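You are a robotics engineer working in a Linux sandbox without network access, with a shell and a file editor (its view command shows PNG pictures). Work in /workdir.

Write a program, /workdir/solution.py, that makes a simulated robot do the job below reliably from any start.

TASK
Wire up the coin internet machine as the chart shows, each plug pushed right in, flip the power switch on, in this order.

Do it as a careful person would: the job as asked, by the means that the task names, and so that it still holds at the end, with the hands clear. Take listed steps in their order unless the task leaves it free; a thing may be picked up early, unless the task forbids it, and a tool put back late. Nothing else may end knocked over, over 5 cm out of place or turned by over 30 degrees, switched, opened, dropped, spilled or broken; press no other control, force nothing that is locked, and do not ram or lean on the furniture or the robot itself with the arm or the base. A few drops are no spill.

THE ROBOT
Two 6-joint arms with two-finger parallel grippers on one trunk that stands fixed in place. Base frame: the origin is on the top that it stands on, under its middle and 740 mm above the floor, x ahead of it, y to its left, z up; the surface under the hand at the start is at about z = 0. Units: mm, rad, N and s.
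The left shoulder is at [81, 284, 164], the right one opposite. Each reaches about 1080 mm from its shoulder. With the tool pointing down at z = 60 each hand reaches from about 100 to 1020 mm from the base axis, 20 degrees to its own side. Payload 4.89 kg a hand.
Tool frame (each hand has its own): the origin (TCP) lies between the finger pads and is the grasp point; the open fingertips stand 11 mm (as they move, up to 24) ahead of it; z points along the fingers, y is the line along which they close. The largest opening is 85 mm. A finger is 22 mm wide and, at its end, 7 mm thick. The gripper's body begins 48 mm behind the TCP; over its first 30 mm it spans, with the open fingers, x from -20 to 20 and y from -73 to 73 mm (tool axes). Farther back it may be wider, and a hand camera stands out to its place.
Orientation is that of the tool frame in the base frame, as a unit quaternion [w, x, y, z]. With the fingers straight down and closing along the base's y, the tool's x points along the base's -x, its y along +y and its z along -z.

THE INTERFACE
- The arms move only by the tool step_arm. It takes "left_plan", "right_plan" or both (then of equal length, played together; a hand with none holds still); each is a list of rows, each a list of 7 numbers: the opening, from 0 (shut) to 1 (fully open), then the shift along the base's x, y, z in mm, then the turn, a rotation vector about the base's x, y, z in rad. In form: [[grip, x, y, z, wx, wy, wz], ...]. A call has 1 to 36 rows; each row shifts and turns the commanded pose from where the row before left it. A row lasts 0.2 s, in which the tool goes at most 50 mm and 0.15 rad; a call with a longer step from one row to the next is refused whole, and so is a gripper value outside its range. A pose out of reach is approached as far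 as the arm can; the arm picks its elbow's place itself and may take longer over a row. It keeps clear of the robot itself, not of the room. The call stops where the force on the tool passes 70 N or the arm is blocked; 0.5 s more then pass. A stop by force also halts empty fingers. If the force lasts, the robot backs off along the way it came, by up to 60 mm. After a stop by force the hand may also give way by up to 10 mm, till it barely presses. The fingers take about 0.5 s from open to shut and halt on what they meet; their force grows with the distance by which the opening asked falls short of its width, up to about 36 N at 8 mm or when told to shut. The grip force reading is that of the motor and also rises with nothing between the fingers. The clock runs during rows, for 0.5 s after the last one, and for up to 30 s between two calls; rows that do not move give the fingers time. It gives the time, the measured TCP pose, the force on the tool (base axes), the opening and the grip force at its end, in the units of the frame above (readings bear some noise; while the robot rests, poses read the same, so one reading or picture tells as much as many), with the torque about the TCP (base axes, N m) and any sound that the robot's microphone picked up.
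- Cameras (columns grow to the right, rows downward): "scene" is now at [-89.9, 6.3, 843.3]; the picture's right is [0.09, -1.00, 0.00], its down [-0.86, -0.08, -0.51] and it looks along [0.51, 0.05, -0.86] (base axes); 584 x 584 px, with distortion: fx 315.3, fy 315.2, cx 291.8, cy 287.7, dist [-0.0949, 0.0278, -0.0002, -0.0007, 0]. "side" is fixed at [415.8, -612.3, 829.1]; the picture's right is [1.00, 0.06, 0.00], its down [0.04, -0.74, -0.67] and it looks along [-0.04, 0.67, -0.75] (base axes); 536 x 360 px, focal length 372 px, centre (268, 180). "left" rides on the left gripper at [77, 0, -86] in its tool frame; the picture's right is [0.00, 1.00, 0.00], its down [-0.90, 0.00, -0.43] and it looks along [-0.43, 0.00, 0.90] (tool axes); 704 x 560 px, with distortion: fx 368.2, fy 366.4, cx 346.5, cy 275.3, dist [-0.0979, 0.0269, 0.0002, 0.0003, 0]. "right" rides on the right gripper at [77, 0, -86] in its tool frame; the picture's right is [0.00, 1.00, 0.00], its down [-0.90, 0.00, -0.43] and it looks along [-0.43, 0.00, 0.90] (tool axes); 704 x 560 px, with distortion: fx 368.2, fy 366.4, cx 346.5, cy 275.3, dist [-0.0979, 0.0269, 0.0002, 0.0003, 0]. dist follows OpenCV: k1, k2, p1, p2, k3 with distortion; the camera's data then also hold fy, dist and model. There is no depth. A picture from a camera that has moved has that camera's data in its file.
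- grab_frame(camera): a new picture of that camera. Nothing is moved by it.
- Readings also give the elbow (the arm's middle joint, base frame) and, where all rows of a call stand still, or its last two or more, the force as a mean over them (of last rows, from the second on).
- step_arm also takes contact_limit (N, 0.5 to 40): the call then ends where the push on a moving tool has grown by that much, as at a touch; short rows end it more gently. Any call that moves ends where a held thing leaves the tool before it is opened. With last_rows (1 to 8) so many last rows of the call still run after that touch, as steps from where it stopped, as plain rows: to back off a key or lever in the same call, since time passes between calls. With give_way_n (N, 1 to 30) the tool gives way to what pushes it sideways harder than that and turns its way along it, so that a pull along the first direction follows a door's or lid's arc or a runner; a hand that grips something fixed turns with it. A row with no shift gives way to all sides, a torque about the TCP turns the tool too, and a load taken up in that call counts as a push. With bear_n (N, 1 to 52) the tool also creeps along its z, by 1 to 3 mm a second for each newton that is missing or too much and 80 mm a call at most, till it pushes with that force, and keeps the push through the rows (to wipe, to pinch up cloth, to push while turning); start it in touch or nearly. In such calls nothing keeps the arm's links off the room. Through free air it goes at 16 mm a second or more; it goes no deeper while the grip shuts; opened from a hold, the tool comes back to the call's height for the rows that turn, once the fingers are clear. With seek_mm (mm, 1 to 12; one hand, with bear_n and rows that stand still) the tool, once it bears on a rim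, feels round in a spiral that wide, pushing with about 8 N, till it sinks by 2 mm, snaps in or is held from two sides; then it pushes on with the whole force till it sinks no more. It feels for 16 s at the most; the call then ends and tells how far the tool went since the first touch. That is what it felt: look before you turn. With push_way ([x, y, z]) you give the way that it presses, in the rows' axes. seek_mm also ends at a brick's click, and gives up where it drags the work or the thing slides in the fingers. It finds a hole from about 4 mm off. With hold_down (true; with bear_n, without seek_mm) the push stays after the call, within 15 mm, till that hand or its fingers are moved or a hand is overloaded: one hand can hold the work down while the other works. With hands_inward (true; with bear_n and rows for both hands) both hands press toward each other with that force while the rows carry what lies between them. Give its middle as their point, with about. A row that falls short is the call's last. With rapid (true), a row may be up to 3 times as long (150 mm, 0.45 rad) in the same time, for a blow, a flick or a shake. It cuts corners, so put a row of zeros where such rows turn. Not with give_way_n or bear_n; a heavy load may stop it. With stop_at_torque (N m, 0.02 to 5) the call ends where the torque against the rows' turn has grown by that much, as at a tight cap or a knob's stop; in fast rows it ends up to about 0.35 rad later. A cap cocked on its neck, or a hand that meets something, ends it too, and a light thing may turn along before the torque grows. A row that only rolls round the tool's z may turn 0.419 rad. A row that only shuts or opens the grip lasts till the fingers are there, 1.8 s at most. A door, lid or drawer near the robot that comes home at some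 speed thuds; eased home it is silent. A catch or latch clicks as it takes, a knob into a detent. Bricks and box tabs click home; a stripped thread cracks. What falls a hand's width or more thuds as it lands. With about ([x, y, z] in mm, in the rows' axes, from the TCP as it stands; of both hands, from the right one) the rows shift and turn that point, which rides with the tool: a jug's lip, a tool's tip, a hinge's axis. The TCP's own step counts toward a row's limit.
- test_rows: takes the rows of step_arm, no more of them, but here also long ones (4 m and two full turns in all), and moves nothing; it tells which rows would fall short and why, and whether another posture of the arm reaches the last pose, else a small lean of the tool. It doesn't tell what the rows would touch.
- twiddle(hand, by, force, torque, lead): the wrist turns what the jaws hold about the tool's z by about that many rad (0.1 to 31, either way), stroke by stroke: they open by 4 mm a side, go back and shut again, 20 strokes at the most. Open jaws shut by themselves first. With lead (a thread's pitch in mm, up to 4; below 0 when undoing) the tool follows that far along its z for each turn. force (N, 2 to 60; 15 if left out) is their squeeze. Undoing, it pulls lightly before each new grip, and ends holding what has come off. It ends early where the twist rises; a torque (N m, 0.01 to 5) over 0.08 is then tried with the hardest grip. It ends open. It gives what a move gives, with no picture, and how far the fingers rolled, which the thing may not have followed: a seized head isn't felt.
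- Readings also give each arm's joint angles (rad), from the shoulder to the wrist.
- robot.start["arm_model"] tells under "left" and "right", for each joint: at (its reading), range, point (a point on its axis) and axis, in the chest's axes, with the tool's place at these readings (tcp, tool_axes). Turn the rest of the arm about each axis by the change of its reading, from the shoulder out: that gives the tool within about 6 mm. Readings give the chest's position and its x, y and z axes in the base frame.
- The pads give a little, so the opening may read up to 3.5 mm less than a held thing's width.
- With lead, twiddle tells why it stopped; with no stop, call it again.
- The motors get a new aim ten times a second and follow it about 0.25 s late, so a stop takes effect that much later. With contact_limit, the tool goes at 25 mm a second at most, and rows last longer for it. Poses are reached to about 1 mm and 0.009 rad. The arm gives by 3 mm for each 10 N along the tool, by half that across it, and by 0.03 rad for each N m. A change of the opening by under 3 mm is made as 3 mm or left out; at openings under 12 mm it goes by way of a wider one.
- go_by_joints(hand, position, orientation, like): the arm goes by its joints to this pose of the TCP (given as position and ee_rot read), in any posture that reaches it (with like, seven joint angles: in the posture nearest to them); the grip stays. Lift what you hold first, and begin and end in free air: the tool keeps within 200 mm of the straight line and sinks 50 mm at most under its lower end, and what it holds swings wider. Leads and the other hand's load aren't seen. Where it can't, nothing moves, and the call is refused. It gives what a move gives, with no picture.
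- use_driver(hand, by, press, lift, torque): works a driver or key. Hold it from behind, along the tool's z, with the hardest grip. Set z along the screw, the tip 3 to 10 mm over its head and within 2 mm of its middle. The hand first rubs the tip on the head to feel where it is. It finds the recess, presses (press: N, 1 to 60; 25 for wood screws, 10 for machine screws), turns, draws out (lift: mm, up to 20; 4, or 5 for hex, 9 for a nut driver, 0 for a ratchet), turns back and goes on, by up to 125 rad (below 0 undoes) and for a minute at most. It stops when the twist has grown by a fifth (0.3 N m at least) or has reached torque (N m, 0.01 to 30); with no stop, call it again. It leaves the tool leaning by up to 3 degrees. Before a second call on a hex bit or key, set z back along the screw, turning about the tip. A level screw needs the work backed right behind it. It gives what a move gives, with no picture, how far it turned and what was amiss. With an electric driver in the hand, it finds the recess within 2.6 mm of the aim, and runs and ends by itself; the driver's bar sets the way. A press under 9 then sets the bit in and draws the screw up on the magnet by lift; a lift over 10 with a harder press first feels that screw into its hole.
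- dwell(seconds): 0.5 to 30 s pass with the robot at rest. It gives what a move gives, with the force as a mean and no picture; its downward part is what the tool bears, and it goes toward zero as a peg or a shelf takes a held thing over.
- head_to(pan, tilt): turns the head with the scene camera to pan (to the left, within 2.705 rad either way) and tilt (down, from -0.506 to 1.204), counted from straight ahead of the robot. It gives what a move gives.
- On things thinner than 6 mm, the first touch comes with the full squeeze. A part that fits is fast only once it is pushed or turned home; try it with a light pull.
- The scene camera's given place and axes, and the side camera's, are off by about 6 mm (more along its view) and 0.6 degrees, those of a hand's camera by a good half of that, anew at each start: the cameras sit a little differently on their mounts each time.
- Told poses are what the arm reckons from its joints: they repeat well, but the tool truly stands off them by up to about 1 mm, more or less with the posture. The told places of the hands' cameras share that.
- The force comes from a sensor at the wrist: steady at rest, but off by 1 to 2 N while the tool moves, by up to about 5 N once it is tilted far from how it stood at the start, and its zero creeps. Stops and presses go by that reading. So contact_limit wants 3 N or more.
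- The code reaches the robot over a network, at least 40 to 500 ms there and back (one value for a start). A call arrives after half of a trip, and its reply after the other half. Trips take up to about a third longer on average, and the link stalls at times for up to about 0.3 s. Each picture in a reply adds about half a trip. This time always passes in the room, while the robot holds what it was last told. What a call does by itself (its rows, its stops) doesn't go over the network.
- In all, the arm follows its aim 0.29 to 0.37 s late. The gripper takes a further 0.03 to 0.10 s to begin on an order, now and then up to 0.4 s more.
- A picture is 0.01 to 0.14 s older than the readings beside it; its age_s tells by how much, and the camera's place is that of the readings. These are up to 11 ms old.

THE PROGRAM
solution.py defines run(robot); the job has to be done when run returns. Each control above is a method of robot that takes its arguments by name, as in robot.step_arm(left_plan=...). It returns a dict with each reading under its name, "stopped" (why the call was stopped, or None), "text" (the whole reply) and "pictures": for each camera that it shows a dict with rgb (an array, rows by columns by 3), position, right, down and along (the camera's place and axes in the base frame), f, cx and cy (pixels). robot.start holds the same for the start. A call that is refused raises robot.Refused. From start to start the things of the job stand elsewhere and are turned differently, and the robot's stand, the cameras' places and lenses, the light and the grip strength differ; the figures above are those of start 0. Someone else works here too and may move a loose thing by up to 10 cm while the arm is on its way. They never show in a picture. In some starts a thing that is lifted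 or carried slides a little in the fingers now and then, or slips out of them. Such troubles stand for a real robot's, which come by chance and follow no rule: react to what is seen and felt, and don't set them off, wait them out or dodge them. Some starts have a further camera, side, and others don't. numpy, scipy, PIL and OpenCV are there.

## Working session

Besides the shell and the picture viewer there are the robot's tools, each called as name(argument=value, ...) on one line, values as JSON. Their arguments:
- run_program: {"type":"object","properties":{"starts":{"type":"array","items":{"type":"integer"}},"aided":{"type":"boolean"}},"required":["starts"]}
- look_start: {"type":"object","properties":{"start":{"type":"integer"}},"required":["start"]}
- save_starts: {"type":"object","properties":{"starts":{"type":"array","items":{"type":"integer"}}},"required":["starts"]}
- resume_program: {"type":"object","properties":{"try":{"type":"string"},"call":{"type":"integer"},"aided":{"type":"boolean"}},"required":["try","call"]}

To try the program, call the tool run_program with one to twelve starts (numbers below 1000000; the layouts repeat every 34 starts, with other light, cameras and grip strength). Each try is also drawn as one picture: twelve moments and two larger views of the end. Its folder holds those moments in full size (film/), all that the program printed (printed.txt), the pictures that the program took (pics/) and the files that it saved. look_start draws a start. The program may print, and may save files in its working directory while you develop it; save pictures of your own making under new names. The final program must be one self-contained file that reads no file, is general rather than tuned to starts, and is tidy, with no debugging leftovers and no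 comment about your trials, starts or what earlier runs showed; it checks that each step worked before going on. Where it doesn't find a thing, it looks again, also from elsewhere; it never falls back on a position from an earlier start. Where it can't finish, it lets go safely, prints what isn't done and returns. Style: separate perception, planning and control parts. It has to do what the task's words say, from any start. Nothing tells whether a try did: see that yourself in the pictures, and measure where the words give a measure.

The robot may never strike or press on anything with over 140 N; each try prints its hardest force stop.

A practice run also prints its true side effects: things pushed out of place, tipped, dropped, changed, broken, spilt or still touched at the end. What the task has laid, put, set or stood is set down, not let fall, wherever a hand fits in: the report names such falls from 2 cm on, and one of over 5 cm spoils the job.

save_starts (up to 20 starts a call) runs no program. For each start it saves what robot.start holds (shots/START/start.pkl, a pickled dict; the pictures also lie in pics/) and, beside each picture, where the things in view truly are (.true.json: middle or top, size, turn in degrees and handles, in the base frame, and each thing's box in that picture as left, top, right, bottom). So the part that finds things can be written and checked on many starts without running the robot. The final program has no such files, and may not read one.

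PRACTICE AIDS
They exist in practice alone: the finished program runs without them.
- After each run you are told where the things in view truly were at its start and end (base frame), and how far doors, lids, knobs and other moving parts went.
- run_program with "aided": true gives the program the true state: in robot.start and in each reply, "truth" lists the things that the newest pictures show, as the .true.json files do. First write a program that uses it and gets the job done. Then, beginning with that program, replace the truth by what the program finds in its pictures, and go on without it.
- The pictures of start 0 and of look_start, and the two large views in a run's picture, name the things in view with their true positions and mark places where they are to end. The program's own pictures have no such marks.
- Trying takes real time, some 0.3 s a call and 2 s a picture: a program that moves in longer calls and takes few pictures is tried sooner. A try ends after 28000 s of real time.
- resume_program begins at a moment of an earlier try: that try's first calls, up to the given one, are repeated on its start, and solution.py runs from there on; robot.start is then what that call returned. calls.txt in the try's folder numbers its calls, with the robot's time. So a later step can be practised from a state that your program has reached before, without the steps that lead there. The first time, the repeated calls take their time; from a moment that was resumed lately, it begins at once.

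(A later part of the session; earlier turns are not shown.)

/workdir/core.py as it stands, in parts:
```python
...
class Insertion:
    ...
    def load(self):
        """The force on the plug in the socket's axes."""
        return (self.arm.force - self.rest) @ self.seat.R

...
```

run_program(starts=[1020,2075,3077,4105,5136,6169,7192,8251,9275,10308,11339,12373], aided=false)

```text
start 1020: the program ran to its end; ended at 628 s after 433 calls; force stops 0; side effects: none; picture: runs/025_start1020/film.png
truly, at the start (base frame, mm): grey lead middle [276.0, 329.0, 3.0]; grey plug middle [389.0, 346.0, 7.0], turned -116.0 degrees; grey plug middle [331.0, 229.0, 7.0], turned -116.0 degrees; red lead middle [204.0, 242.0, 4.0]; red plug middle [287.0, 322.0, 7.0], turned -83.0 degrees; red plug middle [303.0, 183.0, 7.0], turned -83.0 degrees; yellow lead middle [234.0, 67.0, 3.0]; yellow plug middle [373.0, 176.0, 7.0], turned -106.0 degrees; yellow plug middle [307.0, -54.0, 7.0], turned -106.0 degrees; green lead middle [240.0, -209.0, 3.0]; green plug middle [335.0, -111.0, 7.0], turned -88.0 degrees; green plug middle [341.0, -301.0, 7.0], turned -88.0 degrees; power switch middle [463.0, -7.0, 100.0], turned to -25.0 degrees (shut -25.0, open 25.0); wiring chart middle [667.0, 67.0, 163.0], turned -89.0 degrees
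truly, at the end (base frame, mm): grey lead middle [323.0, 290.0, 23.0]; grey plug middle [416.0, 340.0, 40.0], turned -90.0 degrees; grey plug middle [416.0, 240.0, 40.0], turned -90.0 degrees; red lead middle [325.0, 112.0, 22.0]; red plug middle [413.0, 185.0, 41.0], turned -90.0 degrees; red plug middle [414.0, 40.0, 40.0], turned -90.0 degrees; yellow lead middle [322.0, -30.0, 19.0]; yellow plug middle [415.0, 130.0, 40.0], turned -90.0 degrees; yellow plug middle [415.0, -160.0, 40.0], turned -90.0 degrees; green lead middle [331.0, -142.0, 21.0]; green plug middle [414.0, -15.0, 40.0], turned -90.0 degrees; green plug middle [414.0, -270.0, 40.0], turned -90.0 degrees; power switch middle [463.0, -23.0, 100.0], turned to 24.9 degrees (shut -25.0, open 25.0)
truly, parts that move: power switch turns from -25 (shut) to 25 (open) degrees: -25 at the start, -25 to 24.9 on the way, 24.9 at the end
The machine is wired up and switched on.

start 2075: the program ran to its end; ended at 688 s after 486 calls; force stops 0; side effects: none; picture: runs/025_start2075/film.png
truly, at the start (base frame, mm): grey lead middle [201.0, 304.0, 3.0]; grey plug middle [286.0, 379.0, 7.0], turned -83.0 degrees; grey plug middle [301.0, 250.0, 7.0], turned -83.0 degrees; red lead middle [254.0, -5.0, 3.0]; red plug middle [325.0, 86.0, 7.0], turned -75.0 degrees; red plug middle [360.0, -50.0, 7.0], turned -75.0 degrees; yellow lead middle [224.0, 6.0, 3.0]; yellow plug middle [313.0, 137.0, 7.0], turned -83.0 degrees; yellow plug middle [342.0, -101.0, 7.0], turned -83.0 degrees; green lead middle [226.0, -347.0, 3.0]; green plug middle [349.0, -288.0, 7.0], turned -108.0 degrees; green plug middle [289.0, -468.0, 7.0], turned -108.0 degrees; power switch middle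 [463.0, -107.0, 100.0], turned to -25.0 degrees (shut -25.0, open 25.0); wiring chart middle [667.0, -30.0, 163.0], turned -90.0 degrees
truly, at the end (base frame, mm): grey lead middle [324.0, 190.0, 22.0]; grey plug middle [416.0, 240.0, 40.0], turned -90.0 degrees; grey plug middle [416.0, 140.0, 40.0], turned -90.0 degrees; red lead middle [353.0, 37.0, 68.0]; red plug middle [414.0, 85.0, 40.0], turned -90.0 degrees; red plug middle [413.0, -60.0, 40.0], turned -91.0 degrees; yellow lead middle [325.0, -116.0, 16.0]; yellow plug middle [415.0, 30.0, 40.0], turned -90.0 degrees; yellow plug middle [415.0, -260.0, 40.0], turned -90.0 degrees; green lead middle [331.0, -242.0, 21.0]; green plug middle [414.0, -115.0, 40.0], turned -90.0 degrees; green plug middle [414.0, -370.0, 40.0], turned -90.0 degrees; power switch middle [463.0, -123.0, 100.0], turned to 24.9 degrees (shut -25.0, open 25.0)
truly, parts that move: power switch turns from -25 (shut) to 25 (open) degrees: -25 at the start, -25 to 24.9 on the way, 24.9 at the end
The machine is wired up and switched on.

start 3077: the program ran to its end; ended at 602 s after 450 calls; force stops 0; side effects: none; picture: runs/025_start3077/film.png
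truly, at the start (base frame, mm): grey lead middle [293.0, 436.0, 3.0]; grey plug middle [405.0, 453.0, 7.0], turned -116.0 degrees; grey plug middle [347.0, 337.0, 7.0], turned -116.0 degrees; red lead middle [172.0, 83.0, 4.0]; red plug middle [258.0, 161.0, 7.0], turned -85.0 degrees; red plug middle [271.0, 22.0, 7.0], turned -85.0 degrees; yellow lead middle [238.0, -45.0, 3.0]; yellow plug middle [338.0, 78.0, 7.0], turned -88.0 degrees; yellow plug middle [346.0, -162.0, 7.0], turned -88.0 degrees; green lead middle [257.0, -358.0, 3.0]; green plug middle [330.0, -244.0, 7.0], turned -77.0 degrees; green plug middle [373.0, -429.0, 7.0], turned -77.0 degrees; power switch middle [463.0, -57.0, 100.0], turned to -25.0 degrees (shut -25.0, open 25.0); wiring chart middle [663.0, 21.0, 163.0], turned -89.0 degrees
truly, at the end (base frame, mm): grey lead middle [323.0, 242.0, 25.0]; grey plug middle [416.0, 290.0, 40.0], turned -90.0 degrees; grey plug middle [416.0, 190.0, 40.0], turned -90.0 degrees; red lead middle [323.0, 63.0, 26.0]; red plug middle [414.0, 135.0, 40.0], turned -90.0 degrees; red plug middle [413.0, -10.0, 41.0], turned -91.0 degrees; yellow lead middle [326.0, -65.0, 15.0]; yellow plug middle [415.0, 80.0, 40.0], turned -90.0 degrees; yellow plug middle [415.0, -210.0, 40.0], turned -90.0 degrees; green lead middle [330.0, -192.0, 23.0]; green plug middle [414.0, -65.0, 40.0], turned -89.0 degrees; green plug middle [414.0, -320.0, 40.0], turned -90.0 degrees; power switch middle [463.0, -73.0, 100.0], turned to 24.9 degrees (shut -25.0, open 25.0)
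truly, parts that move: power switch turns from -25 (shut) to 25 (open) degrees: -25 at the start, -25 to 24.9 on the way, 24.9 at the end
The machine is wired up and switched on.

start 4105: the program ran to its end; ended at 678 s after 465 calls; force stops 0; side effects: none; picture: runs/025_start4105/film.png
truly, at the start (base frame, mm): grey lead middle [290.0, 259.0, 3.0]; grey plug middle [386.0, 321.0, 7.0], turned -92.0 degrees; grey plug middle [381.0, 191.0, 7.0], turned -92.0 degrees; red lead middle [193.0, 97.0, 4.0]; red plug middle [287.0, 164.0, 7.0], turned -92.0 degrees; red plug middle [282.0, 24.0, 7.0], turned -92.0 degrees; yellow lead middle [241.0, 70.0, 3.0]; yellow plug middle [378.0, 151.0, 7.0], turned -108.0 degrees; yellow plug middle [303.0, -77.0, 7.0], turned -108.0 degrees; green lead middle [346.0, -382.0, 3.0]; green plug middle [374.0, -249.0, 7.0], turned -56.0 degrees; green plug middle [480.0, -406.0, 7.0], turned -56.0 degrees; power switch middle [463.0, -57.0, 100.0], turned to -25.0 degrees (shut -25.0, open 25.0); wiring chart middle [672.0, 6.0, 163.0], turned -90.0 degrees
truly, at the end (base frame, mm): grey lead middle [324.0, 240.0, 24.0]; grey plug middle [416.0, 290.0, 40.0], turned -90.0 degrees; grey plug middle [416.0, 190.0, 40.0], turned -90.0 degrees; red lead middle [324.0, 62.0, 24.0]; red plug middle [414.0, 135.0, 40.0], turned -90.0 degrees; red plug middle [414.0, -10.0, 40.0], turned -90.0 degrees; yellow lead middle [325.0, -65.0, 17.0]; yellow plug middle [415.0, 80.0, 40.0], turned -90.0 degrees; yellow plug middle [415.0, -210.0, 40.0], turned -91.0 degrees; green lead middle [331.0, -193.0, 22.0]; green plug middle [414.0, -65.0, 40.0], turned -90.0 degrees; green plug middle [414.0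, -320.0, 40.0], turned -90.0 degrees; power switch middle [463.0, -73.0, 100.0], turned to 24.9 degrees (shut -25.0, open 25.0)
truly, parts that move: power switch turns from -25 (shut) to 25 (open) degrees: -25 at the start, -25 to 24.9 on the way, 24.9 at the end
Trying again: no grasp reaches the green plug.
The machine is wired up and switched on.

start 5136: the program ran to its end; ended at 662 s after 493 calls; force stops 0; side effects: none; picture: runs/025_start5136/film.png
truly, at the start (base frame, mm): grey lead middle [254.0, 438.0, 3.0]; grey plug middle [368.0, 440.0, 7.0], turned -124.0 degrees; grey plug middle [295.0, 332.0, 7.0], turned -124.0 degrees; red lead middle [289.0, 259.0, 6.0]; red plug middle [390.0, 335.0, 7.0], turned -98.0 degrees; red plug middle [370.0, 197.0, 7.0], turned -98.0 degrees; yellow lead middle [260.0, -36.0, 3.0]; yellow plug middle [364.0, 84.0, 7.0], turned -90.0 degrees; yellow plug middle [363.0, -156.0, 7.0], turned -90.0 degrees; green lead middle [178.0, -231.0, 3.0]; green plug middle [313.0, -212.0, 7.0], turned -126.0 degrees; green plug middle [201.0, -366.0, 7.0], turned -126.0 degrees; power switch middle [463.0, -57.0, 100.0], turned to -25.0 degrees (shut -25.0, open 25.0); wiring chart middle [676.0, 4.0, 163.0], turned -90.0 degrees
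truly, at the end (base frame, mm): grey lead middle [324.0, 240.0, 24.0]; grey plug middle [416.0, 290.0, 40.0], turned -90.0 degrees; grey plug middle [416.0, 190.0, 40.0], turned -90.0 degrees; red lead middle [326.0, 44.0, 27.0]; red plug middle [414.0, 135.0, 40.0], turned -90.0 degrees; red plug middle [414.0, -10.0, 40.0], turned -90.0 degrees; yellow lead middle [324.0, -68.0, 16.0]; yellow plug middle [415.0, 80.0, 40.0], turned -90.0 degrees; yellow plug middle [415.0, -210.0, 40.0], turned -89.0 degrees; green lead middle [329.0, -193.0, 24.0]; green plug middle [414.0, -65.0, 40.0], turned -90.0 degrees; green plug middle [414.0, -320.0, 40.0], turned -90.0 degrees; power switch middle [463.0, -73.0, 100.0], turned to 24.9 degrees (shut -25.0, open 25.0)
truly, parts that move: power switch turns from -25 (shut) to 25 (open) degrees: -25 at the start, -25 to 24.9 on the way, 24.9 at the end
The machine is wired up and switched on.

start 6169: the program ran to its end; ended at 798 s after 512 calls; force stops 0; side effects: none; picture: runs/025_start6169/film.png
truly, at the start (base frame, mm): grey lead middle [281.0, 414.0, 3.0]; grey plug middle [391.0, 444.0, 7.0], turned -110.0 degrees; grey plug middle [347.0, 322.0, 7.0], turned -110.0 degrees; red lead middle [168.0, 182.0, 3.0]; red plug middle [259.0, 254.0, 7.0], turned -89.0 degrees; red plug middle [262.0, 114.0, 7.0], turned -89.0 degrees; yellow lead middle [138.0, -33.0, 4.0]; yellow plug middle [264.0, 63.0, 7.0], turned -102.0 degrees; yellow plug middle [216.0, -173.0, 7.0], turned -102.0 degrees; green lead middle [153.0, -141.0, 3.0]; green plug middle [283.0, -100.0, 7.0], turned -117.0 degrees; green plug middle [197.0, -270.0, 7.0], turned -117.0 degrees; power switch middle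 [413.0, -57.0, 100.0], turned to -25.0 degrees (shut -25.0, open 25.0); wiring chart middle [624.0, 63.0, 163.0], turned -91.0 degrees
truly, at the end (base frame, mm): grey lead middle [273.0, 243.0, 28.0]; grey plug middle [366.0, 290.0, 40.0], turned -90.0 degrees; grey plug middle [366.0, 190.0, 40.0], turned -90.0 degrees; red lead middle [274.0, 64.0, 23.0]; red plug middle [364.0, 135.0, 40.0], turned -90.0 degrees; red plug middle [363.0, -10.0, 39.0], turned -90.0 degrees; yellow lead middle [275.0, -65.0, 16.0]; yellow plug middle [365.0, 80.0, 40.0], turned -90.0 degrees; yellow plug middle [365.0, -210.0, 40.0], turned -90.0 degrees; green lead middle [281.0, -191.0, 21.0]; green plug middle [364.0, -65.0, 40.0], turned -90.0 degrees; green plug middle [364.0, -320.0, 40.0], turned -90.0 degrees; power switch middle [413.0, -73.0, 100.0], turned to 24.9 degrees (shut -25.0, open 25.0)
truly, parts that move: power switch turns from -25 (shut) to 25 (open) degrees: -25 at the start, -25 to 24.9 on the way, 24.9 at the end
The machine is wired up and switched on.

start 7192: the program ran to its end; ended at 611 s after 461 calls; force stops 0; side effects: none; picture: runs/025_start7192/film.png
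truly, at the start (base frame, mm): grey lead middle [302.0, 416.0, 3.0]; grey plug middle [388.0, 490.0, 7.0], turned -84.0 degrees; grey plug middle [401.0, 360.0, 7.0], turned -84.0 degrees; red lead middle [209.0, 107.0, 3.0]; red plug middle [321.0, 136.0, 7.0], turned -113.0 degrees; red plug middle [267.0, 7.0, 7.0], turned -113.0 degrees; yellow lead middle [242.0, -3.0, 3.0]; yellow plug middle [376.0, 81.0, 7.0], turned -107.0 degrees; yellow plug middle [306.0, -148.0, 7.0], turned -107.0 degrees; green lead middle [197.0, -249.0, 3.0]; green plug middle [327.0, -207.0, 7.0], turned -116.0 degrees; green plug middle [242.0, -377.0, 7.0], turned -116.0 degrees; power switch middle [463.0, -57.0, 100.0], turned to -25.0 degrees (shut -25.0, open 25.0); wiring chart middle [667.0, 20.0, 163.0], turned -90.0 degrees
truly, at the end (base frame, mm): grey lead middle [324.0, 242.0, 22.0]; grey plug middle [416.0, 290.0, 40.0], turned -90.0 degrees; grey plug middle [416.0, 190.0, 40.0], turned -90.0 degrees; red lead middle [323.0, 62.0, 26.0]; red plug middle [414.0, 135.0, 40.0], turned -90.0 degrees; red plug middle [414.0, -10.0, 40.0], turned -90.0 degrees; yellow lead middle [326.0, -65.0, 16.0]; yellow plug middle [415.0, 80.0, 40.0], turned -90.0 degrees; yellow plug middle [415.0, -210.0, 40.0], turned -90.0 degrees; green lead middle [329.0, -193.0, 24.0]; green plug middle [414.0, -65.0, 40.0], turned -90.0 degrees; green plug middle [414.0, -320.0, 40.0], turned -90.0 degrees; power switch middle [463.0, -73.0, 100.0], turned to 24.9 degrees (shut -25.0, open 25.0)
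truly, parts that move: power switch turns from -25 (shut) to 25 (open) degrees: -25 at the start, -25 to 24.9 on the way, 24.9 at the end
The machine is wired up and switched on.

start 8251: the program ran to its end; ended at 659 s after 499 calls; force stops 0; side effects: none; picture: runs/025_start8251/film.png
truly, at the start (base frame, mm): grey lead middle [280.0, 331.0, 3.0]; grey plug middle [322.0, 436.0, 7.0], turned -57.0 degrees; grey plug middle [393.0, 327.0, 7.0], turned -57.0 degrees; red lead middle [250.0, 251.0, 4.0]; red plug middle [363.0, 271.0, 7.0], turned -117.0 degrees; red plug middle [299.0, 146.0, 7.0], turned -117.0 degrees; yellow lead middle [229.0, -46.0, 3.0]; yellow plug middle [331.0, 75.0, 7.0], turned -89.0 degrees; yellow plug middle [335.0, -165.0, 7.0], turned -89.0 degrees; green lead middle [181.0, -142.0, 4.0]; green plug middle [315.0, -110.0, 7.0], turned -119.0 degrees; green plug middle [217.0, -272.0, 7.0], turned -122.0 degrees; power switch middle [463.0, -57.0, 100.0], turned to -25.0 degrees (shut -25.0, open 25.0); wiring chart middle [665.0, 27.0, 163.0], turned -91.0 degrees
truly, at the end (base frame, mm): grey lead middle [324.0, 240.0, 24.0]; grey plug middle [416.0, 290.0, 40.0], turned -90.0 degrees; grey plug middle [416.0, 190.0, 40.0], turned -90.0 degrees; red lead middle [324.0, 62.0, 25.0]; red plug middle [414.0, 135.0, 40.0], turned -90.0 degrees; red plug middle [413.0, -10.0, 41.0], turned -90.0 degrees; yellow lead middle [326.0, -65.0, 16.0]; yellow plug middle [415.0, 80.0, 40.0], turned -90.0 degrees; yellow plug middle [415.0, -210.0, 40.0], turned -91.0 degrees; green lead middle [329.0, -191.0, 24.0]; green plug middle [414.0, -65.0, 40.0], turned -90.0 degrees; green plug middle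 [414.0, -320.0, 40.0], turned -90.0 degrees; power switch middle [463.0, -73.0, 100.0], turned to 24.9 degrees (shut -25.0, open 25.0)
truly, parts that move: power switch turns from -25 (shut) to 25 (open) degrees: -25 at the start, -25 to 24.9 on the way, 24.9 at the end
The machine is wired up and switched on.

start 9275: the program ran to its end; ended at 735 s after 472 calls; force stops 0; side effects: none; picture: runs/025_start9275/film.png
truly, at the start (base frame, mm): grey lead middle [182.0, 247.0, 3.0]; grey plug middle [262.0, 328.0, 7.0], turned -80.0 degrees; grey plug middle [285.0, 200.0, 7.0], turned -80.0 degrees; red lead middle [160.0, 60.0, 3.0]; red plug middle [227.0, 155.0, 7.0], turned -72.0 degrees; red plug middle [269.0, 21.0, 7.0], turned -72.0 degrees; yellow lead middle [274.0, 48.0, 3.0]; yellow plug middle [371.0, 172.0, 7.0], turned -87.0 degrees; yellow plug middle [383.0, -67.0, 7.0], turned -87.0 degrees; green lead middle [122.0, -147.0, 3.0]; green plug middle [256.0, -123.0, 7.0], turned -124.0 degrees; green plug middle [150.0, -280.0, 7.0], turned -124.0 degrees; power switch middle [463.0, -57.0, 100.0], turned to -25.0 degrees (shut -25.0, open 25.0); wiring chart middle [667.0, 20.0, 163.0], turned -90.0 degrees
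truly, at the end (base frame, mm): grey lead middle [324.0, 239.0, 23.0]; grey plug middle [416.0, 290.0, 40.0], turned -90.0 degrees; grey plug middle [416.0, 190.0, 40.0], turned -90.0 degrees; red lead middle [324.0, 63.0, 23.0]; red plug middle [414.0, 135.0, 40.0], turned -90.0 degrees; red plug middle [414.0, -10.0, 40.0], turned -90.0 degrees; yellow lead middle [326.0, -65.0, 16.0]; yellow plug middle [415.0, 80.0, 40.0], turned -90.0 degrees; yellow plug middle [415.0, -210.0, 40.0], turned -90.0 degrees; green lead middle [330.0, -192.0, 23.0]; green plug middle [414.0, -65.0, 40.0], turned -90.0 degrees; green plug middle [414.0, -320.0, 40.0], turned -90.0 degrees; power switch middle [463.0, -73.0, 100.0], turned to 24.9 degrees (shut -25.0, open 25.0)
truly, parts that move: power switch turns from -25 (shut) to 25 (open) degrees: -25 at the start, -25 to 24.9 on the way, 24.9 at the end
The machine is wired up and switched on.

start 10308: the program ran to its end; ended at 674 s after 492 calls; force stops 0; side effects: none; picture: runs/025_start10308/film.png
truly, at the start (base frame, mm): grey lead middle [225.0, 311.0, 4.0]; grey plug middle [258.0, 420.0, 7.0], turned -52.0 degrees; grey plug middle [338.0, 317.0, 7.0], turned -52.0 degrees; red lead middle [267.0, 249.0, 3.0]; red plug middle [382.0, 257.0, 7.0], turned -123.0 degrees; red plug middle [306.0, 140.0, 7.0], turned -123.0 degrees; yellow lead middle [211.0, -59.0, 3.0]; yellow plug middle [286.0, 80.0, 7.0], turned -77.0 degrees; yellow plug middle [338.0, -154.0, 7.0], turned -77.0 degrees; green lead middle [204.0, -372.0, 3.0]; green plug middle [269.0, -252.0, 7.0], turned -73.0 degrees; green plug middle [325.0, -433.0, 7.0], turned -73.0 degrees; power switch middle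 [463.0, -57.0, 100.0], turned to -25.0 degrees (shut -25.0, open 25.0); wiring chart middle [674.0, 4.0, 163.0], turned -92.0 degrees
truly, at the end (base frame, mm): grey lead middle [326.0, 227.0, 20.0]; grey plug middle [416.0, 290.0, 40.0], turned -90.0 degrees; grey plug middle [416.0, 190.0, 40.0], turned -90.0 degrees; red lead middle [325.0, 63.0, 19.0]; red plug middle [414.0, 135.0, 40.0], turned -90.0 degrees; red plug middle [414.0, -10.0, 40.0], turned -90.0 degrees; yellow lead middle [324.0, -65.0, 18.0]; yellow plug middle [415.0, 80.0, 40.0], turned -90.0 degrees; yellow plug middle [415.0, -210.0, 40.0], turned -90.0 degrees; green lead middle [330.0, -192.0, 23.0]; green plug middle [414.0, -65.0, 40.0], turned -90.0 degrees; green plug middle [413.0, -320.0, 39.0], turned -90.0 degrees; power switch middle [463.0, -74.0, 100.0], turned to 24.9 degrees (shut -25.0, open 25.0)
truly, parts that move: power switch turns from -25 (shut) to 25 (open) degrees: -25 at the start, -25 to 24.9 on the way, 24.9 at the end
The machine is wired up and switched on.

start 11339: the program ran to its end; ended at 607 s after 443 calls; force stops 0; side effects: none; picture: runs/025_start11339/film.png
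truly, at the start (base frame, mm): grey lead middle [293.0, 436.0, 3.0]; grey plug middle [405.0, 453.0, 7.0], turned -116.0 degrees; grey plug middle [347.0, 337.0, 7.0], turned -116.0 degrees; red lead middle [172.0, 83.0, 4.0]; red plug middle [258.0, 161.0, 7.0], turned -85.0 degrees; red plug middle [271.0, 22.0, 7.0], turned -85.0 degrees; yellow lead middle [238.0, -45.0, 3.0]; yellow plug middle [338.0, 78.0, 7.0], turned -88.0 degrees; yellow plug middle [346.0, -162.0, 7.0], turned -88.0 degrees; green lead middle [256.0, -358.0, 3.0]; green plug middle [330.0, -244.0, 7.0], turned -77.0 degrees; green plug middle [373.0, -429.0, 7.0], turned -77.0 degrees; power switch middle [463.0, -57.0, 100.0], turned to -25.0 degrees (shut -25.0, open 25.0); wiring chart middle [663.0, 21.0, 163.0], turned -89.0 degrees
truly, at the end (base frame, mm): grey lead middle [323.0, 240.0, 26.0]; grey plug middle [416.0, 290.0, 40.0], turned -90.0 degrees; grey plug middle [416.0, 190.0, 40.0], turned -90.0 degrees; red lead middle [324.0, 63.0, 25.0]; red plug middle [414.0, 135.0, 40.0], turned -90.0 degrees; red plug middle [413.0, -10.0, 41.0], turned -90.0 degrees; yellow lead middle [326.0, -65.0, 15.0]; yellow plug middle [415.0, 80.0, 40.0], turned -90.0 degrees; yellow plug middle [415.0, -210.0, 40.0], turned -90.0 degrees; green lead middle [330.0, -192.0, 23.0]; green plug middle [414.0, -65.0, 40.0], turned -90.0 degrees; green plug middle [414.0, -320.0, 40.0], turned -90.0 degrees; power switch middle [463.0, -74.0, 100.0], turned to 24.9 degrees (shut -25.0, open 25.0)
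truly, parts that move: power switch turns from -25 (shut) to 25 (open) degrees: -25 at the start, -25 to 24.9 on the way, 24.9 at the end
The machine is wired up and switched on.

start 12373: the program ran to its end; ended at 646 s after 482 calls; force stops 0; side effects: none; picture: runs/025_start12373/film.png
truly, at the start (base frame, mm): grey lead middle [299.0, 423.0, 3.0]; grey plug middle [410.0, 447.0, 7.0], turned -113.0 degrees; grey plug middle [359.0, 327.0, 7.0], turned -113.0 degrees; red lead middle [219.0, 208.0, 3.0]; red plug middle [334.0, 217.0, 7.0], turned -123.0 degrees; red plug middle [258.0, 99.0, 7.0], turned -123.0 degrees; yellow lead middle [257.0, -47.0, 3.0]; yellow plug middle [347.0, 101.0, 7.0], turned -82.0 degrees; yellow plug middle [380.0, -137.0, 7.0], turned -82.0 degrees; green lead middle [158.0, -172.0, 4.0]; green plug middle [269.0, -93.0, 7.0], turned -98.0 degrees; green plug middle [240.0, -281.0, 7.0], turned -99.0 degrees; power switch middle [463.0, -57.0, 100.0], turned to -25.0 degrees (shut -25.0, open 25.0); wiring chart middle [672.0, 7.0, 163.0], turned -89.0 degrees
truly, at the end (base frame, mm): grey lead middle [323.0, 241.0, 25.0]; grey plug middle [416.0, 290.0, 40.0], turned -90.0 degrees; grey plug middle [416.0, 190.0, 40.0], turned -90.0 degrees; red lead middle [324.0, 62.0, 24.0]; red plug middle [414.0, 135.0, 40.0], turned -90.0 degrees; red plug middle [414.0, -10.0, 40.0], turned -90.0 degrees; yellow lead middle [318.0, -74.0, 19.0]; yellow plug middle [415.0, 80.0, 40.0], turned -90.0 degrees; yellow plug middle [415.0, -210.0, 40.0], turned -90.0 degrees; green lead middle [329.0, -192.0, 26.0]; green plug middle [414.0, -65.0, 40.0], turned -90.0 degrees; green plug middle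 [414.0, -320.0, 40.0], turned -90.0 degrees; power switch middle [463.0, -74.0, 100.0], turned to 25.0 degrees (shut -25.0, open 25.0)
truly, parts that move: power switch turns from -25 (shut) to 25 (open) degrees: -25 at the start, -25 to 25 on the way, 25 at the end
The machine is wired up and switched on.
```

```bash
cd /workdir; ls runs/025_start2075/pics/*.png | tail -8; python - <<'E'
import cv2,glob,numpy as np
f=sorted(glob.glob('/workdir/runs/025_start2075/pics/*.png'))
sel=[x for x in f if 'left' in x or 'right' in x]
pick=[sel[-5],sel[-4],sel[-3],sel[-1]]
ims=[]
for p in pick:
    im=cv2.imread(p); cv2.putText(im,p.split('/')[-1],(4,20),0,.7,(255,0,255),2); ims.append(cv2.resize(im,None,fx=.85,fy=.85))
cv2.imwrite('/workdir/tmp/a.png',np.vstack([np.hstack(ims[:2]),np.hstack(ims[2:])]))
E
cmp core.py solution.py && echo same
```

```text
runs/025_start2075/pics/477_right.png
runs/025_start2075/pics/485_right.png
runs/025_start2075/pics/504_right.png
runs/025_start2075/pics/507_right.png
runs/025_start2075/pics/512_left.png
runs/025_start2075/pics/515_left.png
runs/025_start2075/pics/518_left.png
runs/025_start2075/pics/532_left.png
same
```

View /workdir/tmp/a.png

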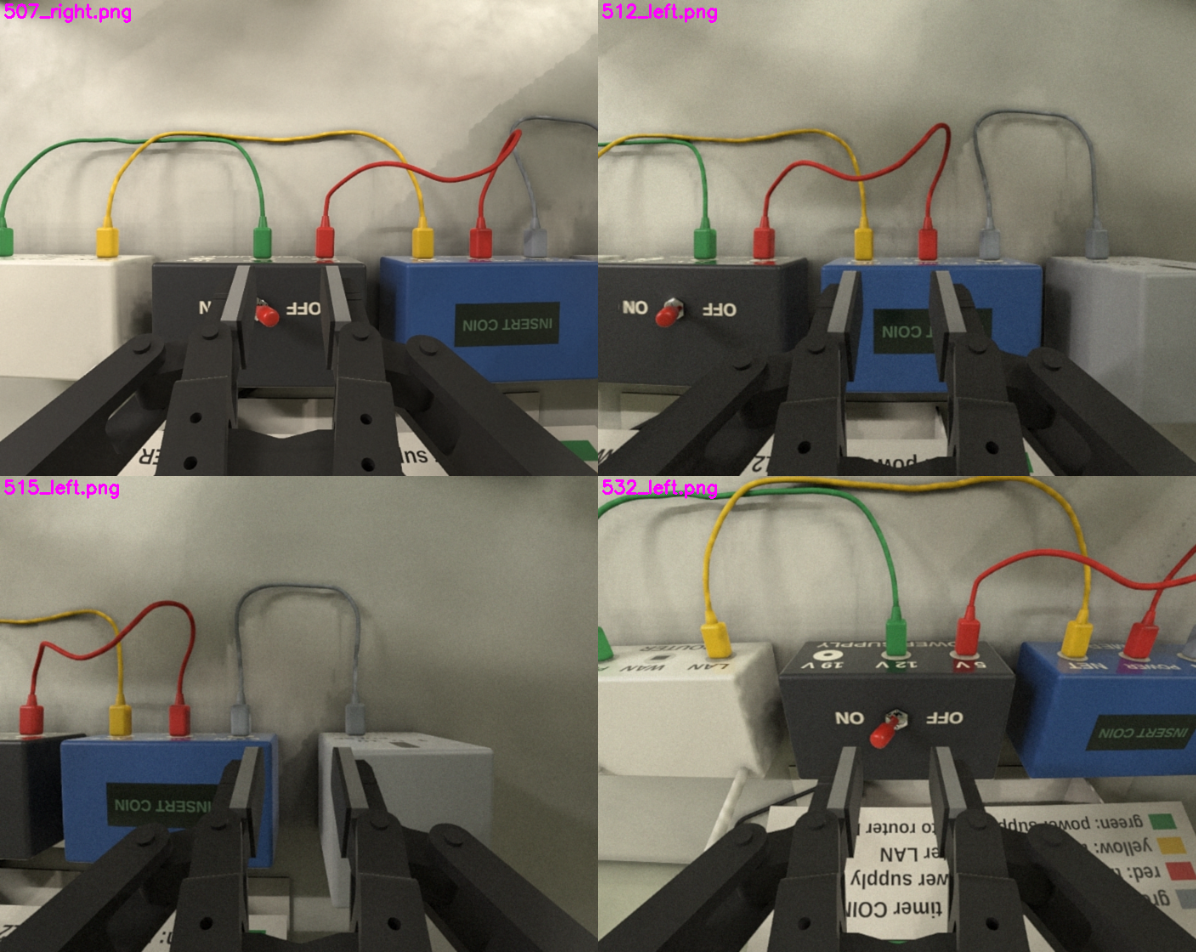

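run_program(starts=[17016,17020,17022,17024,17029,17030,17032,102033,102026,102014], aided=false)

```text
start 17016: the program ran to its end; ended at 496 s after 392 calls; force stops 0; side effects: none; picture: runs/026_start17016/film.png
truly, at the start (base frame, mm): grey lead middle [247.0, 405.0, 3.0]; grey plug middle [347.0, 460.0, 7.0], turned -96.0 degrees; grey plug middle [333.0, 331.0, 7.0], turned -96.0 degrees; red lead middle [186.0, 99.0, 4.0]; red plug middle [293.0, 144.0, 7.0], turned -105.0 degrees; red plug middle [258.0, 9.0, 7.0], turned -105.0 degrees; yellow lead middle [231.0, -80.0, 3.0]; yellow plug middle [326.0, 47.0, 7.0], turned -86.0 degrees; yellow plug middle [343.0, -192.0, 7.0], turned -86.0 degrees; green lead middle [224.0, -375.0, 3.0]; green plug middle [274.0, -248.0, 7.0], turned -65.0 degrees; green plug middle [353.0, -421.0, 7.0], turned -65.0 degrees; power switch middle [463.0, -57.0, 100.0], turned to -25.0 degrees (shut -25.0, open 25.0); wiring chart middle [671.0, 67.0, 163.0], turned -89.0 degrees
truly, at the end (base frame, mm): grey lead middle [324.0, 240.0, 24.0]; grey plug middle [416.0, 290.0, 40.0], turned -90.0 degrees; grey plug middle [416.0, 190.0, 40.0], turned -90.0 degrees; red lead middle [324.0, 63.0, 25.0]; red plug middle [414.0, 135.0, 40.0], turned -90.0 degrees; red plug middle [414.0, -10.0, 40.0], turned -90.0 degrees; yellow lead middle [326.0, -65.0, 16.0]; yellow plug middle [415.0, 80.0, 40.0], turned -89.0 degrees; yellow plug middle [415.0, -210.0, 40.0], turned -90.0 degrees; green lead middle [330.0, -192.0, 24.0]; green plug middle [414.0, -65.0, 40.0], turned -90.0 degrees; green plug middle [414.0, -320.0, 40.0], turned -90.0 degrees; power switch middle [463.0,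 -73.0, 100.0], turned to 24.9 degrees (shut -25.0, open 25.0)
truly, parts that move: power switch turns from -25 (shut) to 25 (open) degrees: -25 at the start, -25 to 24.9 on the way, 24.9 at the end
The machine is wired up and switched on.

start 17020: the program ran to its end; ended at 550 s after 408 calls; force stops 0; side effects: none; picture: runs/026_start17020/film.png
truly, at the start (base frame, mm): grey lead middle [217.0, 366.0, 3.0]; grey plug middle [300.0, 443.0, 7.0], turned -82.0 degrees; grey plug middle [318.0, 314.0, 7.0], turned -82.0 degrees; red lead middle [233.0, 105.0, 4.0]; red plug middle [347.0, 123.0, 7.0], turned -119.0 degrees; red plug middle [280.0, -1.0, 7.0], turned -118.0 degrees; yellow lead middle [193.0, -31.0, 3.0]; yellow plug middle [324.0, 64.0, 7.0], turned -102.0 degrees; yellow plug middle [265.0, -169.0, 7.0], turned -101.0 degrees; green lead middle [186.0, -226.0, 4.0]; green plug middle [270.0, -120.0, 7.0], turned -84.0 degrees; green plug middle [296.0, -308.0, 7.0], turned -82.0 degrees; power switch middle [463.0, -57.0, 100.0], turned to -25.0 degrees (shut -25.0, open 25.0); wiring chart middle [667.0, 20.0, 163.0], turned -90.0 degrees
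truly, at the end (base frame, mm): grey lead middle [324.0, 240.0, 23.0]; grey plug middle [416.0, 290.0, 40.0], turned -90.0 degrees; grey plug middle [416.0, 190.0, 40.0], turned -90.0 degrees; red lead middle [324.0, 63.0, 26.0]; red plug middle [414.0, 135.0, 40.0], turned -90.0 degrees; red plug middle [414.0, -10.0, 40.0], turned -90.0 degrees; yellow lead middle [326.0, -65.0, 16.0]; yellow plug middle [415.0, 80.0, 40.0], turned -90.0 degrees; yellow plug middle [415.0, -210.0, 40.0], turned -90.0 degrees; green lead middle [330.0, -192.0, 24.0]; green plug middle [413.0, -65.0, 40.0], turned -90.0 degrees; green plug middle [414.0, -320.0, 40.0], turned -90.0 degrees; power switch middle [463.0, -74.0, 100.0], turned to 24.9 degrees (shut -25.0, open 25.0)
truly, parts that move: power switch turns from -25 (shut) to 25 (open) degrees: -25 at the start, -25 to 24.9 on the way, 24.9 at the end
The machine is wired up and switched on.

start 17022: the program ran to its end; ended at 760 s after 457 calls; force stops 0; side effects: none; picture: runs/026_start17022/film.png
truly, at the start (base frame, mm): grey lead middle [142.0, 186.0, 3.0]; grey plug middle [183.0, 293.0, 7.0], turned -56.0 degrees; grey plug middle [256.0, 185.0, 7.0], turned -56.0 degrees; red lead middle [245.0, 104.0, 3.0]; red plug middle [362.0, 126.0, 7.0], turned -114.0 degrees; red plug middle [294.0, 3.0, 7.0], turned -113.0 degrees; yellow lead middle [197.0, -65.0, 4.0]; yellow plug middle [320.0, 44.0, 7.0], turned -93.0 degrees; yellow plug middle [282.0, -190.0, 7.0], turned -93.0 degrees; green lead middle [268.0, -242.0, 3.0]; green plug middle [373.0, -155.0, 7.0], turned -95.0 degrees; green plug middle [357.0, -345.0, 7.0], turned -95.0 degrees; power switch middle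 [463.0, -57.0, 100.0], turned to -25.0 degrees (shut -25.0, open 25.0); wiring chart middle [667.0, 20.0, 163.0], turned -90.0 degrees
truly, at the end (base frame, mm): grey lead middle [324.0, 240.0, 23.0]; grey plug middle [416.0, 290.0, 40.0], turned -90.0 degrees; grey plug middle [416.0, 190.0, 40.0], turned -90.0 degrees; red lead middle [325.0, 62.0, 21.0]; red plug middle [414.0, 135.0, 40.0], turned -90.0 degrees; red plug middle [414.0, -10.0, 40.0], turned -90.0 degrees; yellow lead middle [324.0, -65.0, 21.0]; yellow plug middle [415.0, 80.0, 40.0], turned -90.0 degrees; yellow plug middle [415.0, -210.0, 40.0], turned -90.0 degrees; green lead middle [330.0, -193.0, 23.0]; green plug middle [414.0, -65.0, 40.0], turned -89.0 degrees; green plug middle [414.0, -320.0, 40.0], turned -90.0 degrees; power switch middle [463.0, -73.0, 100.0], turned to 24.9 degrees (shut -25.0, open 25.0)
truly, parts that move: power switch turns from -25 (shut) to 25 (open) degrees: -25 at the start, -25 to 24.9 on the way, 24.9 at the end
Trying again: the grey plug does not go into coin PULSE.
The machine is wired up and switched on.

start 17024: the program ran to its end; ended at 624 s after 419 calls; force stops 0; side effects: none; picture: runs/026_start17024/film.png
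truly, at the start (base frame, mm): grey lead middle [163.0, 280.0, 3.0]; grey plug middle [275.0, 296.0, 7.0], turned -117.0 degrees; grey plug middle [216.0, 180.0, 7.0], turned -117.0 degrees; red lead middle [193.0, -24.0, 4.0]; red plug middle [283.0, 48.0, 7.0], turned -89.0 degrees; red plug middle [287.0, -92.0, 7.0], turned -88.0 degrees; yellow lead middle [234.0, -123.0, 3.0]; yellow plug middle [367.0, -36.0, 7.0], turned -106.0 degrees; yellow plug middle [301.0, -267.0, 7.0], turned -106.0 degrees; green lead middle [232.0, -388.0, 3.0]; green plug middle [352.0, -325.0, 7.0], turned -107.0 degrees; green plug middle [298.0, -507.0, 7.0], turned -107.0 degrees; power switch middle [463.0, -157.0, 100.0], turned to -25.0 degrees (shut -25.0, open 25.0); wiring chart middle [676.0, -27.0, 163.0], turned -91.0 degrees
truly, at the end (base frame, mm): grey lead middle [324.0, 140.0, 23.0]; grey plug middle [416.0, 190.0, 40.0], turned -90.0 degrees; grey plug middle [416.0, 90.0, 40.0], turned -90.0 degrees; red lead middle [323.0, -38.0, 26.0]; red plug middle [414.0, 35.0, 40.0], turned -90.0 degrees; red plug middle [413.0, -110.0, 40.0], turned -90.0 degrees; yellow lead middle [326.0, -165.0, 16.0]; yellow plug middle [415.0, -20.0, 40.0], turned -90.0 degrees; yellow plug middle [415.0, -310.0, 40.0], turned -90.0 degrees; green lead middle [331.0, -293.0, 21.0]; green plug middle [414.0, -165.0, 40.0], turned -89.0 degrees; green plug middle [414.0, -420.0, 40.0], turned -90.0 degrees; power switch middle [463.0, -173.0, 100.0], turned to 24.9 degrees (shut -25.0, open 25.0)
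truly, parts that move: power switch turns from -25 (shut) to 25 (open) degrees: -25 at the start, -25 to 24.9 on the way, 24.9 at the end
The machine is wired up and switched on.

start 17029: the program ran to its end; ended at 719 s after 508 calls; force stops 0; side effects: none; picture: runs/026_start17029/film.png
truly, at the start (base frame, mm): grey lead middle [316.0, 412.0, 3.0]; grey plug middle [421.0, 455.0, 7.0], turned -103.0 degrees; grey plug middle [393.0, 328.0, 7.0], turned -103.0 degrees; red lead middle [252.0, 210.0, 4.0]; red plug middle [366.0, 235.0, 7.0], turned -112.0 degrees; red plug middle [307.0, 109.0, 7.0], turned -115.0 degrees; yellow lead middle [210.0, 104.0, 3.0]; yellow plug middle [357.0, 167.0, 7.0], turned -115.0 degrees; yellow plug middle [254.0, -50.0, 7.0], turned -116.0 degrees; green lead middle [236.0, -277.0, 3.0]; green plug middle [368.0, -246.0, 7.0], turned -121.0 degrees; green plug middle [271.0, -409.0, 7.0], turned -121.0 degrees; power switch middle [463.0, -57.0, 100.0], turned to -25.0 degrees (shut -25.0, open 25.0); wiring chart middle [667.0, 20.0, 163.0], turned -90.0 degrees
truly, at the end (base frame, mm): grey lead middle [324.0, 240.0, 23.0]; grey plug middle [416.0, 290.0, 40.0], turned -90.0 degrees; grey plug middle [416.0, 190.0, 40.0], turned -90.0 degrees; red lead middle [325.0, 62.0, 20.0]; red plug middle [414.0, 135.0, 40.0], turned -90.0 degrees; red plug middle [414.0, -10.0, 40.0], turned -90.0 degrees; yellow lead middle [323.0, -65.0, 21.0]; yellow plug middle [415.0, 80.0, 40.0], turned -90.0 degrees; yellow plug middle [415.0, -210.0, 40.0], turned -90.0 degrees; green lead middle [330.0, -192.0, 22.0]; green plug middle [414.0, -65.0, 40.0], turned -90.0 degrees; green plug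 middle [414.0, -320.0, 40.0], turned -90.0 degrees; power switch middle [463.0, -73.0, 100.0], turned to 24.9 degrees (shut -25.0, open 25.0)
truly, parts that move: power switch turns from -25 (shut) to 25 (open) degrees: -25 at the start, -25 to 24.9 on the way, 24.9 at the end
The machine is wired up and switched on.

start 17030: the program ran to its end; ended at 722 s after 399 calls; force stops 0; side effects: none; picture: runs/026_start17030/film.png
truly, at the start (base frame, mm): grey lead middle [155.0, 244.0, 3.0]; grey plug middle [243.0, 315.0, 7.0], turned -86.0 degrees; grey plug middle [252.0, 185.0, 7.0], turned -86.0 degrees; red lead middle [210.0, 110.0, 4.0]; red plug middle [325.0, 126.0, 7.0], turned -119.0 degrees; red plug middle [256.0, 4.0, 7.0], turned -119.0 degrees; yellow lead middle [227.0, -28.0, 3.0]; yellow plug middle [351.0, 71.0, 7.0], turned -100.0 degrees; yellow plug middle [308.0, -165.0, 7.0], turned -100.0 degrees; green lead middle [222.0, -376.0, 3.0]; green plug middle [284.0, -255.0, 7.0], turned -71.0 degrees; green plug middle [345.0, -435.0, 7.0], turned -71.0 degrees; power switch middle [463.0, -57.0, 100.0], turned to -25.0 degrees (shut -25.0, open 25.0); wiring chart middle [669.0, 35.0, 163.0], turned -91.0 degrees
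truly, at the end (base frame, mm): grey lead middle [324.0, 240.0, 24.0]; grey plug middle [416.0, 290.0, 40.0], turned -90.0 degrees; grey plug middle [416.0, 190.0, 40.0], turned -90.0 degrees; red lead middle [323.0, 62.0, 27.0]; red plug middle [414.0, 135.0, 40.0], turned -90.0 degrees; red plug middle [413.0, -10.0, 41.0], turned -90.0 degrees; yellow lead middle [326.0, -65.0, 16.0]; yellow plug middle [415.0, 80.0, 40.0], turned -90.0 degrees; yellow plug middle [415.0, -210.0, 40.0], turned -90.0 degrees; green lead middle [330.0, -193.0, 24.0]; green plug middle [414.0, -65.0, 40.0], turned -90.0 degrees; green plug middle [414.0, -320.0, 40.0], turned -90.0 degrees; power switch middle [463.0, -73.0, 100.0], turned to 24.9 degrees (shut -25.0, open 25.0)
truly, parts that move: power switch turns from -25 (shut) to 25 (open) degrees: -25 at the start, -25 to 24.9 on the way, 24.9 at the end
The machine is wired up and switched on.

start 17032: the program ran to its end; ended at 662 s after 504 calls; force stops 0; side effects: none; picture: runs/026_start17032/film.png
truly, at the start (base frame, mm): grey lead middle [296.0, 364.0, 3.0]; grey plug middle [337.0, 470.0, 7.0], turned -56.0 degrees; grey plug middle [409.0, 362.0, 7.0], turned -56.0 degrees; red lead middle [266.0, 221.0, 3.0]; red plug middle [368.0, 275.0, 7.0], turned -99.0 degrees; red plug middle [346.0, 136.0, 7.0], turned -99.0 degrees; yellow lead middle [233.0, -61.0, 3.0]; yellow plug middle [329.0, 65.0, 7.0], turned -86.0 degrees; yellow plug middle [345.0, -174.0, 7.0], turned -86.0 degrees; green lead middle [235.0, -276.0, 3.0]; green plug middle [278.0, -147.0, 7.0], turned -63.0 degrees; green plug middle [365.0, -316.0, 7.0], turned -63.0 degrees; power switch middle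 [463.0, -57.0, 100.0], turned to -25.0 degrees (shut -25.0, open 25.0); wiring chart middle [667.0, 9.0, 163.0], turned -89.0 degrees
truly, at the end (base frame, mm): grey lead middle [324.0, 240.0, 22.0]; grey plug middle [416.0, 290.0, 40.0], turned -90.0 degrees; grey plug middle [416.0, 190.0, 40.0], turned -90.0 degrees; red lead middle [324.0, 63.0, 23.0]; red plug middle [414.0, 135.0, 40.0], turned -90.0 degrees; red plug middle [414.0, -10.0, 40.0], turned -90.0 degrees; yellow lead middle [326.0, -65.0, 15.0]; yellow plug middle [415.0, 80.0, 40.0], turned -90.0 degrees; yellow plug middle [415.0, -210.0, 40.0], turned -90.0 degrees; green lead middle [330.0, -192.0, 24.0]; green plug middle [414.0, -65.0, 40.0], turned -90.0 degrees; green plug middle [414.0, -320.0, 40.0], turned -90.0 degrees; power switch middle [463.0, -73.0, 100.0], turned to 24.9 degrees (shut -25.0, open 25.0)
truly, parts that move: power switch turns from -25 (shut) to 25 (open) degrees: -25 at the start, -25 to 24.9 on the way, 24.9 at the end
The machine is wired up and switched on.

start 102033: the program ran to its end; ended at 899 s after 546 calls; force stops 0; side effects: none; picture: runs/026_start102033/film.png
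truly, at the start (base frame, mm): grey lead middle [107.0, 239.0, 4.0]; grey plug middle [213.0, 292.0, 7.0], turned -95.0 degrees; grey plug middle [185.0, 155.0, 7.0], turned -103.0 degrees; red lead middle [149.0, 132.0, 3.0]; red plug middle [240.0, 204.0, 7.0], turned -89.0 degrees; red plug middle [243.0, 64.0, 7.0], turned -89.0 degrees; yellow lead middle [136.0, -66.0, 3.0]; yellow plug middle [271.0, 17.0, 7.0], turned -107.0 degrees; yellow plug middle [200.0, -212.0, 7.0], turned -107.0 degrees; green lead middle [191.0, -252.0, 3.0]; green plug middle [317.0, -200.0, 7.0], turned -112.0 degrees; green plug middle [247.0, -377.0, 7.0], turned -112.0 degrees; power switch middle [413.0, -107.0, 100.0], turned to -25.0 degrees (shut -25.0, open 25.0); wiring chart middle [617.0, -37.0, 163.0], turned -89.0 degrees
truly, at the end (base frame, mm): grey lead middle [275.0, 184.0, 20.0]; grey plug middle [366.0, 240.0, 40.0], turned -90.0 degrees; grey plug middle [365.0, 140.0, 40.0], turned -90.0 degrees; red lead middle [274.0, 13.0, 24.0]; red plug middle [364.0, 85.0, 40.0], turned -90.0 degrees; red plug middle [364.0, -60.0, 40.0], turned -90.0 degrees; yellow lead middle [275.0, -115.0, 16.0]; yellow plug middle [365.0, 30.0, 40.0], turned -90.0 degrees; yellow plug middle [365.0, -260.0, 40.0], turned -91.0 degrees; green lead middle [282.0, -240.0, 21.0]; green plug middle [364.0, -115.0, 40.0], turned -90.0 degrees; green plug middle [364.0, -370.0, 40.0], turned -90.0 degrees; power switch middle [413.0, -123.0, 100.0], turned to 24.9 degrees (shut -25.0, open 25.0)
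truly, parts that move: power switch turns from -25 (shut) to 25 (open) degrees: -25 at the start, -25 to 24.9 on the way, 24.9 at the end
The machine is wired up and switched on.

start 102026: the program ran to its end; ended at 846 s after 481 calls; force stops 0; side effects: none; picture: runs/026_start102026/film.png
truly, at the start (base frame, mm): grey lead middle [254.0, 454.0, 3.0]; grey plug middle [368.0, 464.0, 7.0], turned -120.0 degrees; grey plug middle [302.0, 351.0, 7.0], turned -120.0 degrees; red lead middle [207.0, 87.0, 4.0]; red plug middle [300.0, 159.0, 7.0], turned -89.0 degrees; red plug middle [299.0, 19.0, 7.0], turned -88.0 degrees; yellow lead middle [214.0, -1.0, 3.0]; yellow plug middle [331.0, 107.0, 7.0], turned -96.0 degrees; yellow plug middle [305.0, -132.0, 7.0], turned -96.0 degrees; green lead middle [233.0, -380.0, 3.0]; green plug middle [333.0, -288.0, 7.0], turned -92.0 degrees; green plug middle [328.0, -478.0, 7.0], turned -92.0 degrees; power switch middle [413.0, -57.0, 100.0], turned to -25.0 degrees (shut -25.0, open 25.0); wiring chart middle [623.0, 72.0, 163.0], turned -89.0 degrees
truly, at the end (base frame, mm): grey lead middle [274.0, 239.0, 23.0]; grey plug middle [366.0, 290.0, 40.0], turned -90.0 degrees; grey plug middle [366.0, 190.0, 40.0], turned -90.0 degrees; red lead middle [274.0, 63.0, 26.0]; red plug middle [364.0, 135.0, 40.0], turned -90.0 degrees; red plug middle [364.0, -10.0, 40.0], turned -90.0 degrees; yellow lead middle [276.0, -65.0, 16.0]; yellow plug middle [365.0, 80.0, 40.0], turned -90.0 degrees; yellow plug middle [365.0, -210.0, 40.0], turned -90.0 degrees; green lead middle [280.0, -192.0, 24.0]; green plug middle [364.0, -65.0, 40.0], turned -90.0 degrees; green plug middle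 [364.0, -320.0, 40.0], turned -90.0 degrees; power switch middle [413.0, -73.0, 100.0], turned to 24.9 degrees (shut -25.0, open 25.0)
truly, parts that move: power switch turns from -25 (shut) to 25 (open) degrees: -25 at the start, -25 to 24.9 on the way, 24.9 at the end
The machine is wired up and switched on.

start 102014: the program ran to its end; ended at 811 s after 476 calls; force stops 0; side effects: none; picture: runs/026_start102014/film.png
truly, at the start (base frame, mm): grey lead middle [203.0, 297.0, 4.0]; grey plug middle [309.0, 336.0, 7.0], turned -105.0 degrees; grey plug middle [276.0, 210.0, 7.0], turned -105.0 degrees; red lead middle [211.0, 206.0, 3.0]; red plug middle [304.0, 274.0, 7.0], turned -91.0 degrees; red plug middle [302.0, 134.0, 7.0], turned -91.0 degrees; yellow lead middle [209.0, -55.0, 3.0]; yellow plug middle [297.0, 77.0, 7.0], turned -83.0 degrees; yellow plug middle [328.0, -161.0, 7.0], turned -83.0 degrees; green lead middle [131.0, -196.0, 4.0]; green plug middle [262.0, -150.0, 7.0], turned -114.0 degrees; green plug middle [179.0, -322.0, 7.0], turned -114.0 degrees; power switch middle [463.0, -57.0, 100.0], turned to -25.0 degrees (shut -25.0, open 25.0); wiring chart middle [665.0, 78.0, 163.0], turned -90.0 degrees
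truly, at the end (base frame, mm): grey lead middle [324.0, 239.0, 23.0]; grey plug middle [416.0, 290.0, 40.0], turned -90.0 degrees; grey plug middle [416.0, 190.0, 40.0], turned -90.0 degrees; red lead middle [325.0, 63.0, 20.0]; red plug middle [414.0, 135.0, 40.0], turned -90.0 degrees; red plug middle [414.0, -10.0, 40.0], turned -90.0 degrees; yellow lead middle [324.0, -67.0, 19.0]; yellow plug middle [415.0, 80.0, 40.0], turned -90.0 degrees; yellow plug middle [415.0, -210.0, 40.0], turned -90.0 degrees; green lead middle [329.0, -193.0, 24.0]; green plug middle [414.0, -65.0, 40.0], turned -90.0 degrees; green plug middle [414.0, -320.0, 40.0], turned -90.0 degrees; power switch middle [463.0, -73.0, 100.0], turned to 24.9 degrees (shut -25.0, open 25.0)
truly, parts that move: power switch turns from -25 (shut) to 25 (open) degrees: -25 at the start, -25 to 24.9 on the way, 24.9 at the end
The machine is wired up and switched on.
```

```bash
cd /workdir/runs/026_start17022; ls pics/*.png | sed 's/pics\///; s/.png//' | tr '\n' ' ' | cut -c1-520; echo; sed -n 1,3p calls.txt | cut -c1-160; python - <<'E'
import json,glob
for f in sorted(glob.glob('pics/*_left.json')):
    j=json.load(open(f)); p=j['position']
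    if p[2]<185 and int(f[5:8])>40 and p[1]>200: print(f,[round(x) for x in p])
E
cmp /workdir/core.py /workdir/solution.py && echo "solution unchanged"
```

```text
000_left 000_right 000_scene 000_side 003_left 007_left 013_right 017_right 021_right 027_left 031_left 035_left 039_left 042_left 046_left 050_left 053_left 064_left 092_left 096_left 099_left 109_left 120_left 187_left 191_left 194_left 197_left 206_left 229_left 233_left 236_left 239_left 242_left 251_left 275_right 278_right 281_right 284_right 293_right 314_right 319_left 322_left 325_left 328_left 337_left 360_right 364_right 367_right 370_right 379_right 400_right 403_right 406_right 409_right 412_right 421_

1 3.1 s step_arm
2 4.9 s step_arm
3 5.2 s grab_frame
pics/120_left.json [287, 290, 130]
pics/197_left.json [264, 297, 167]
pics/206_left.json [288, 292, 132]
solution unchanged
```

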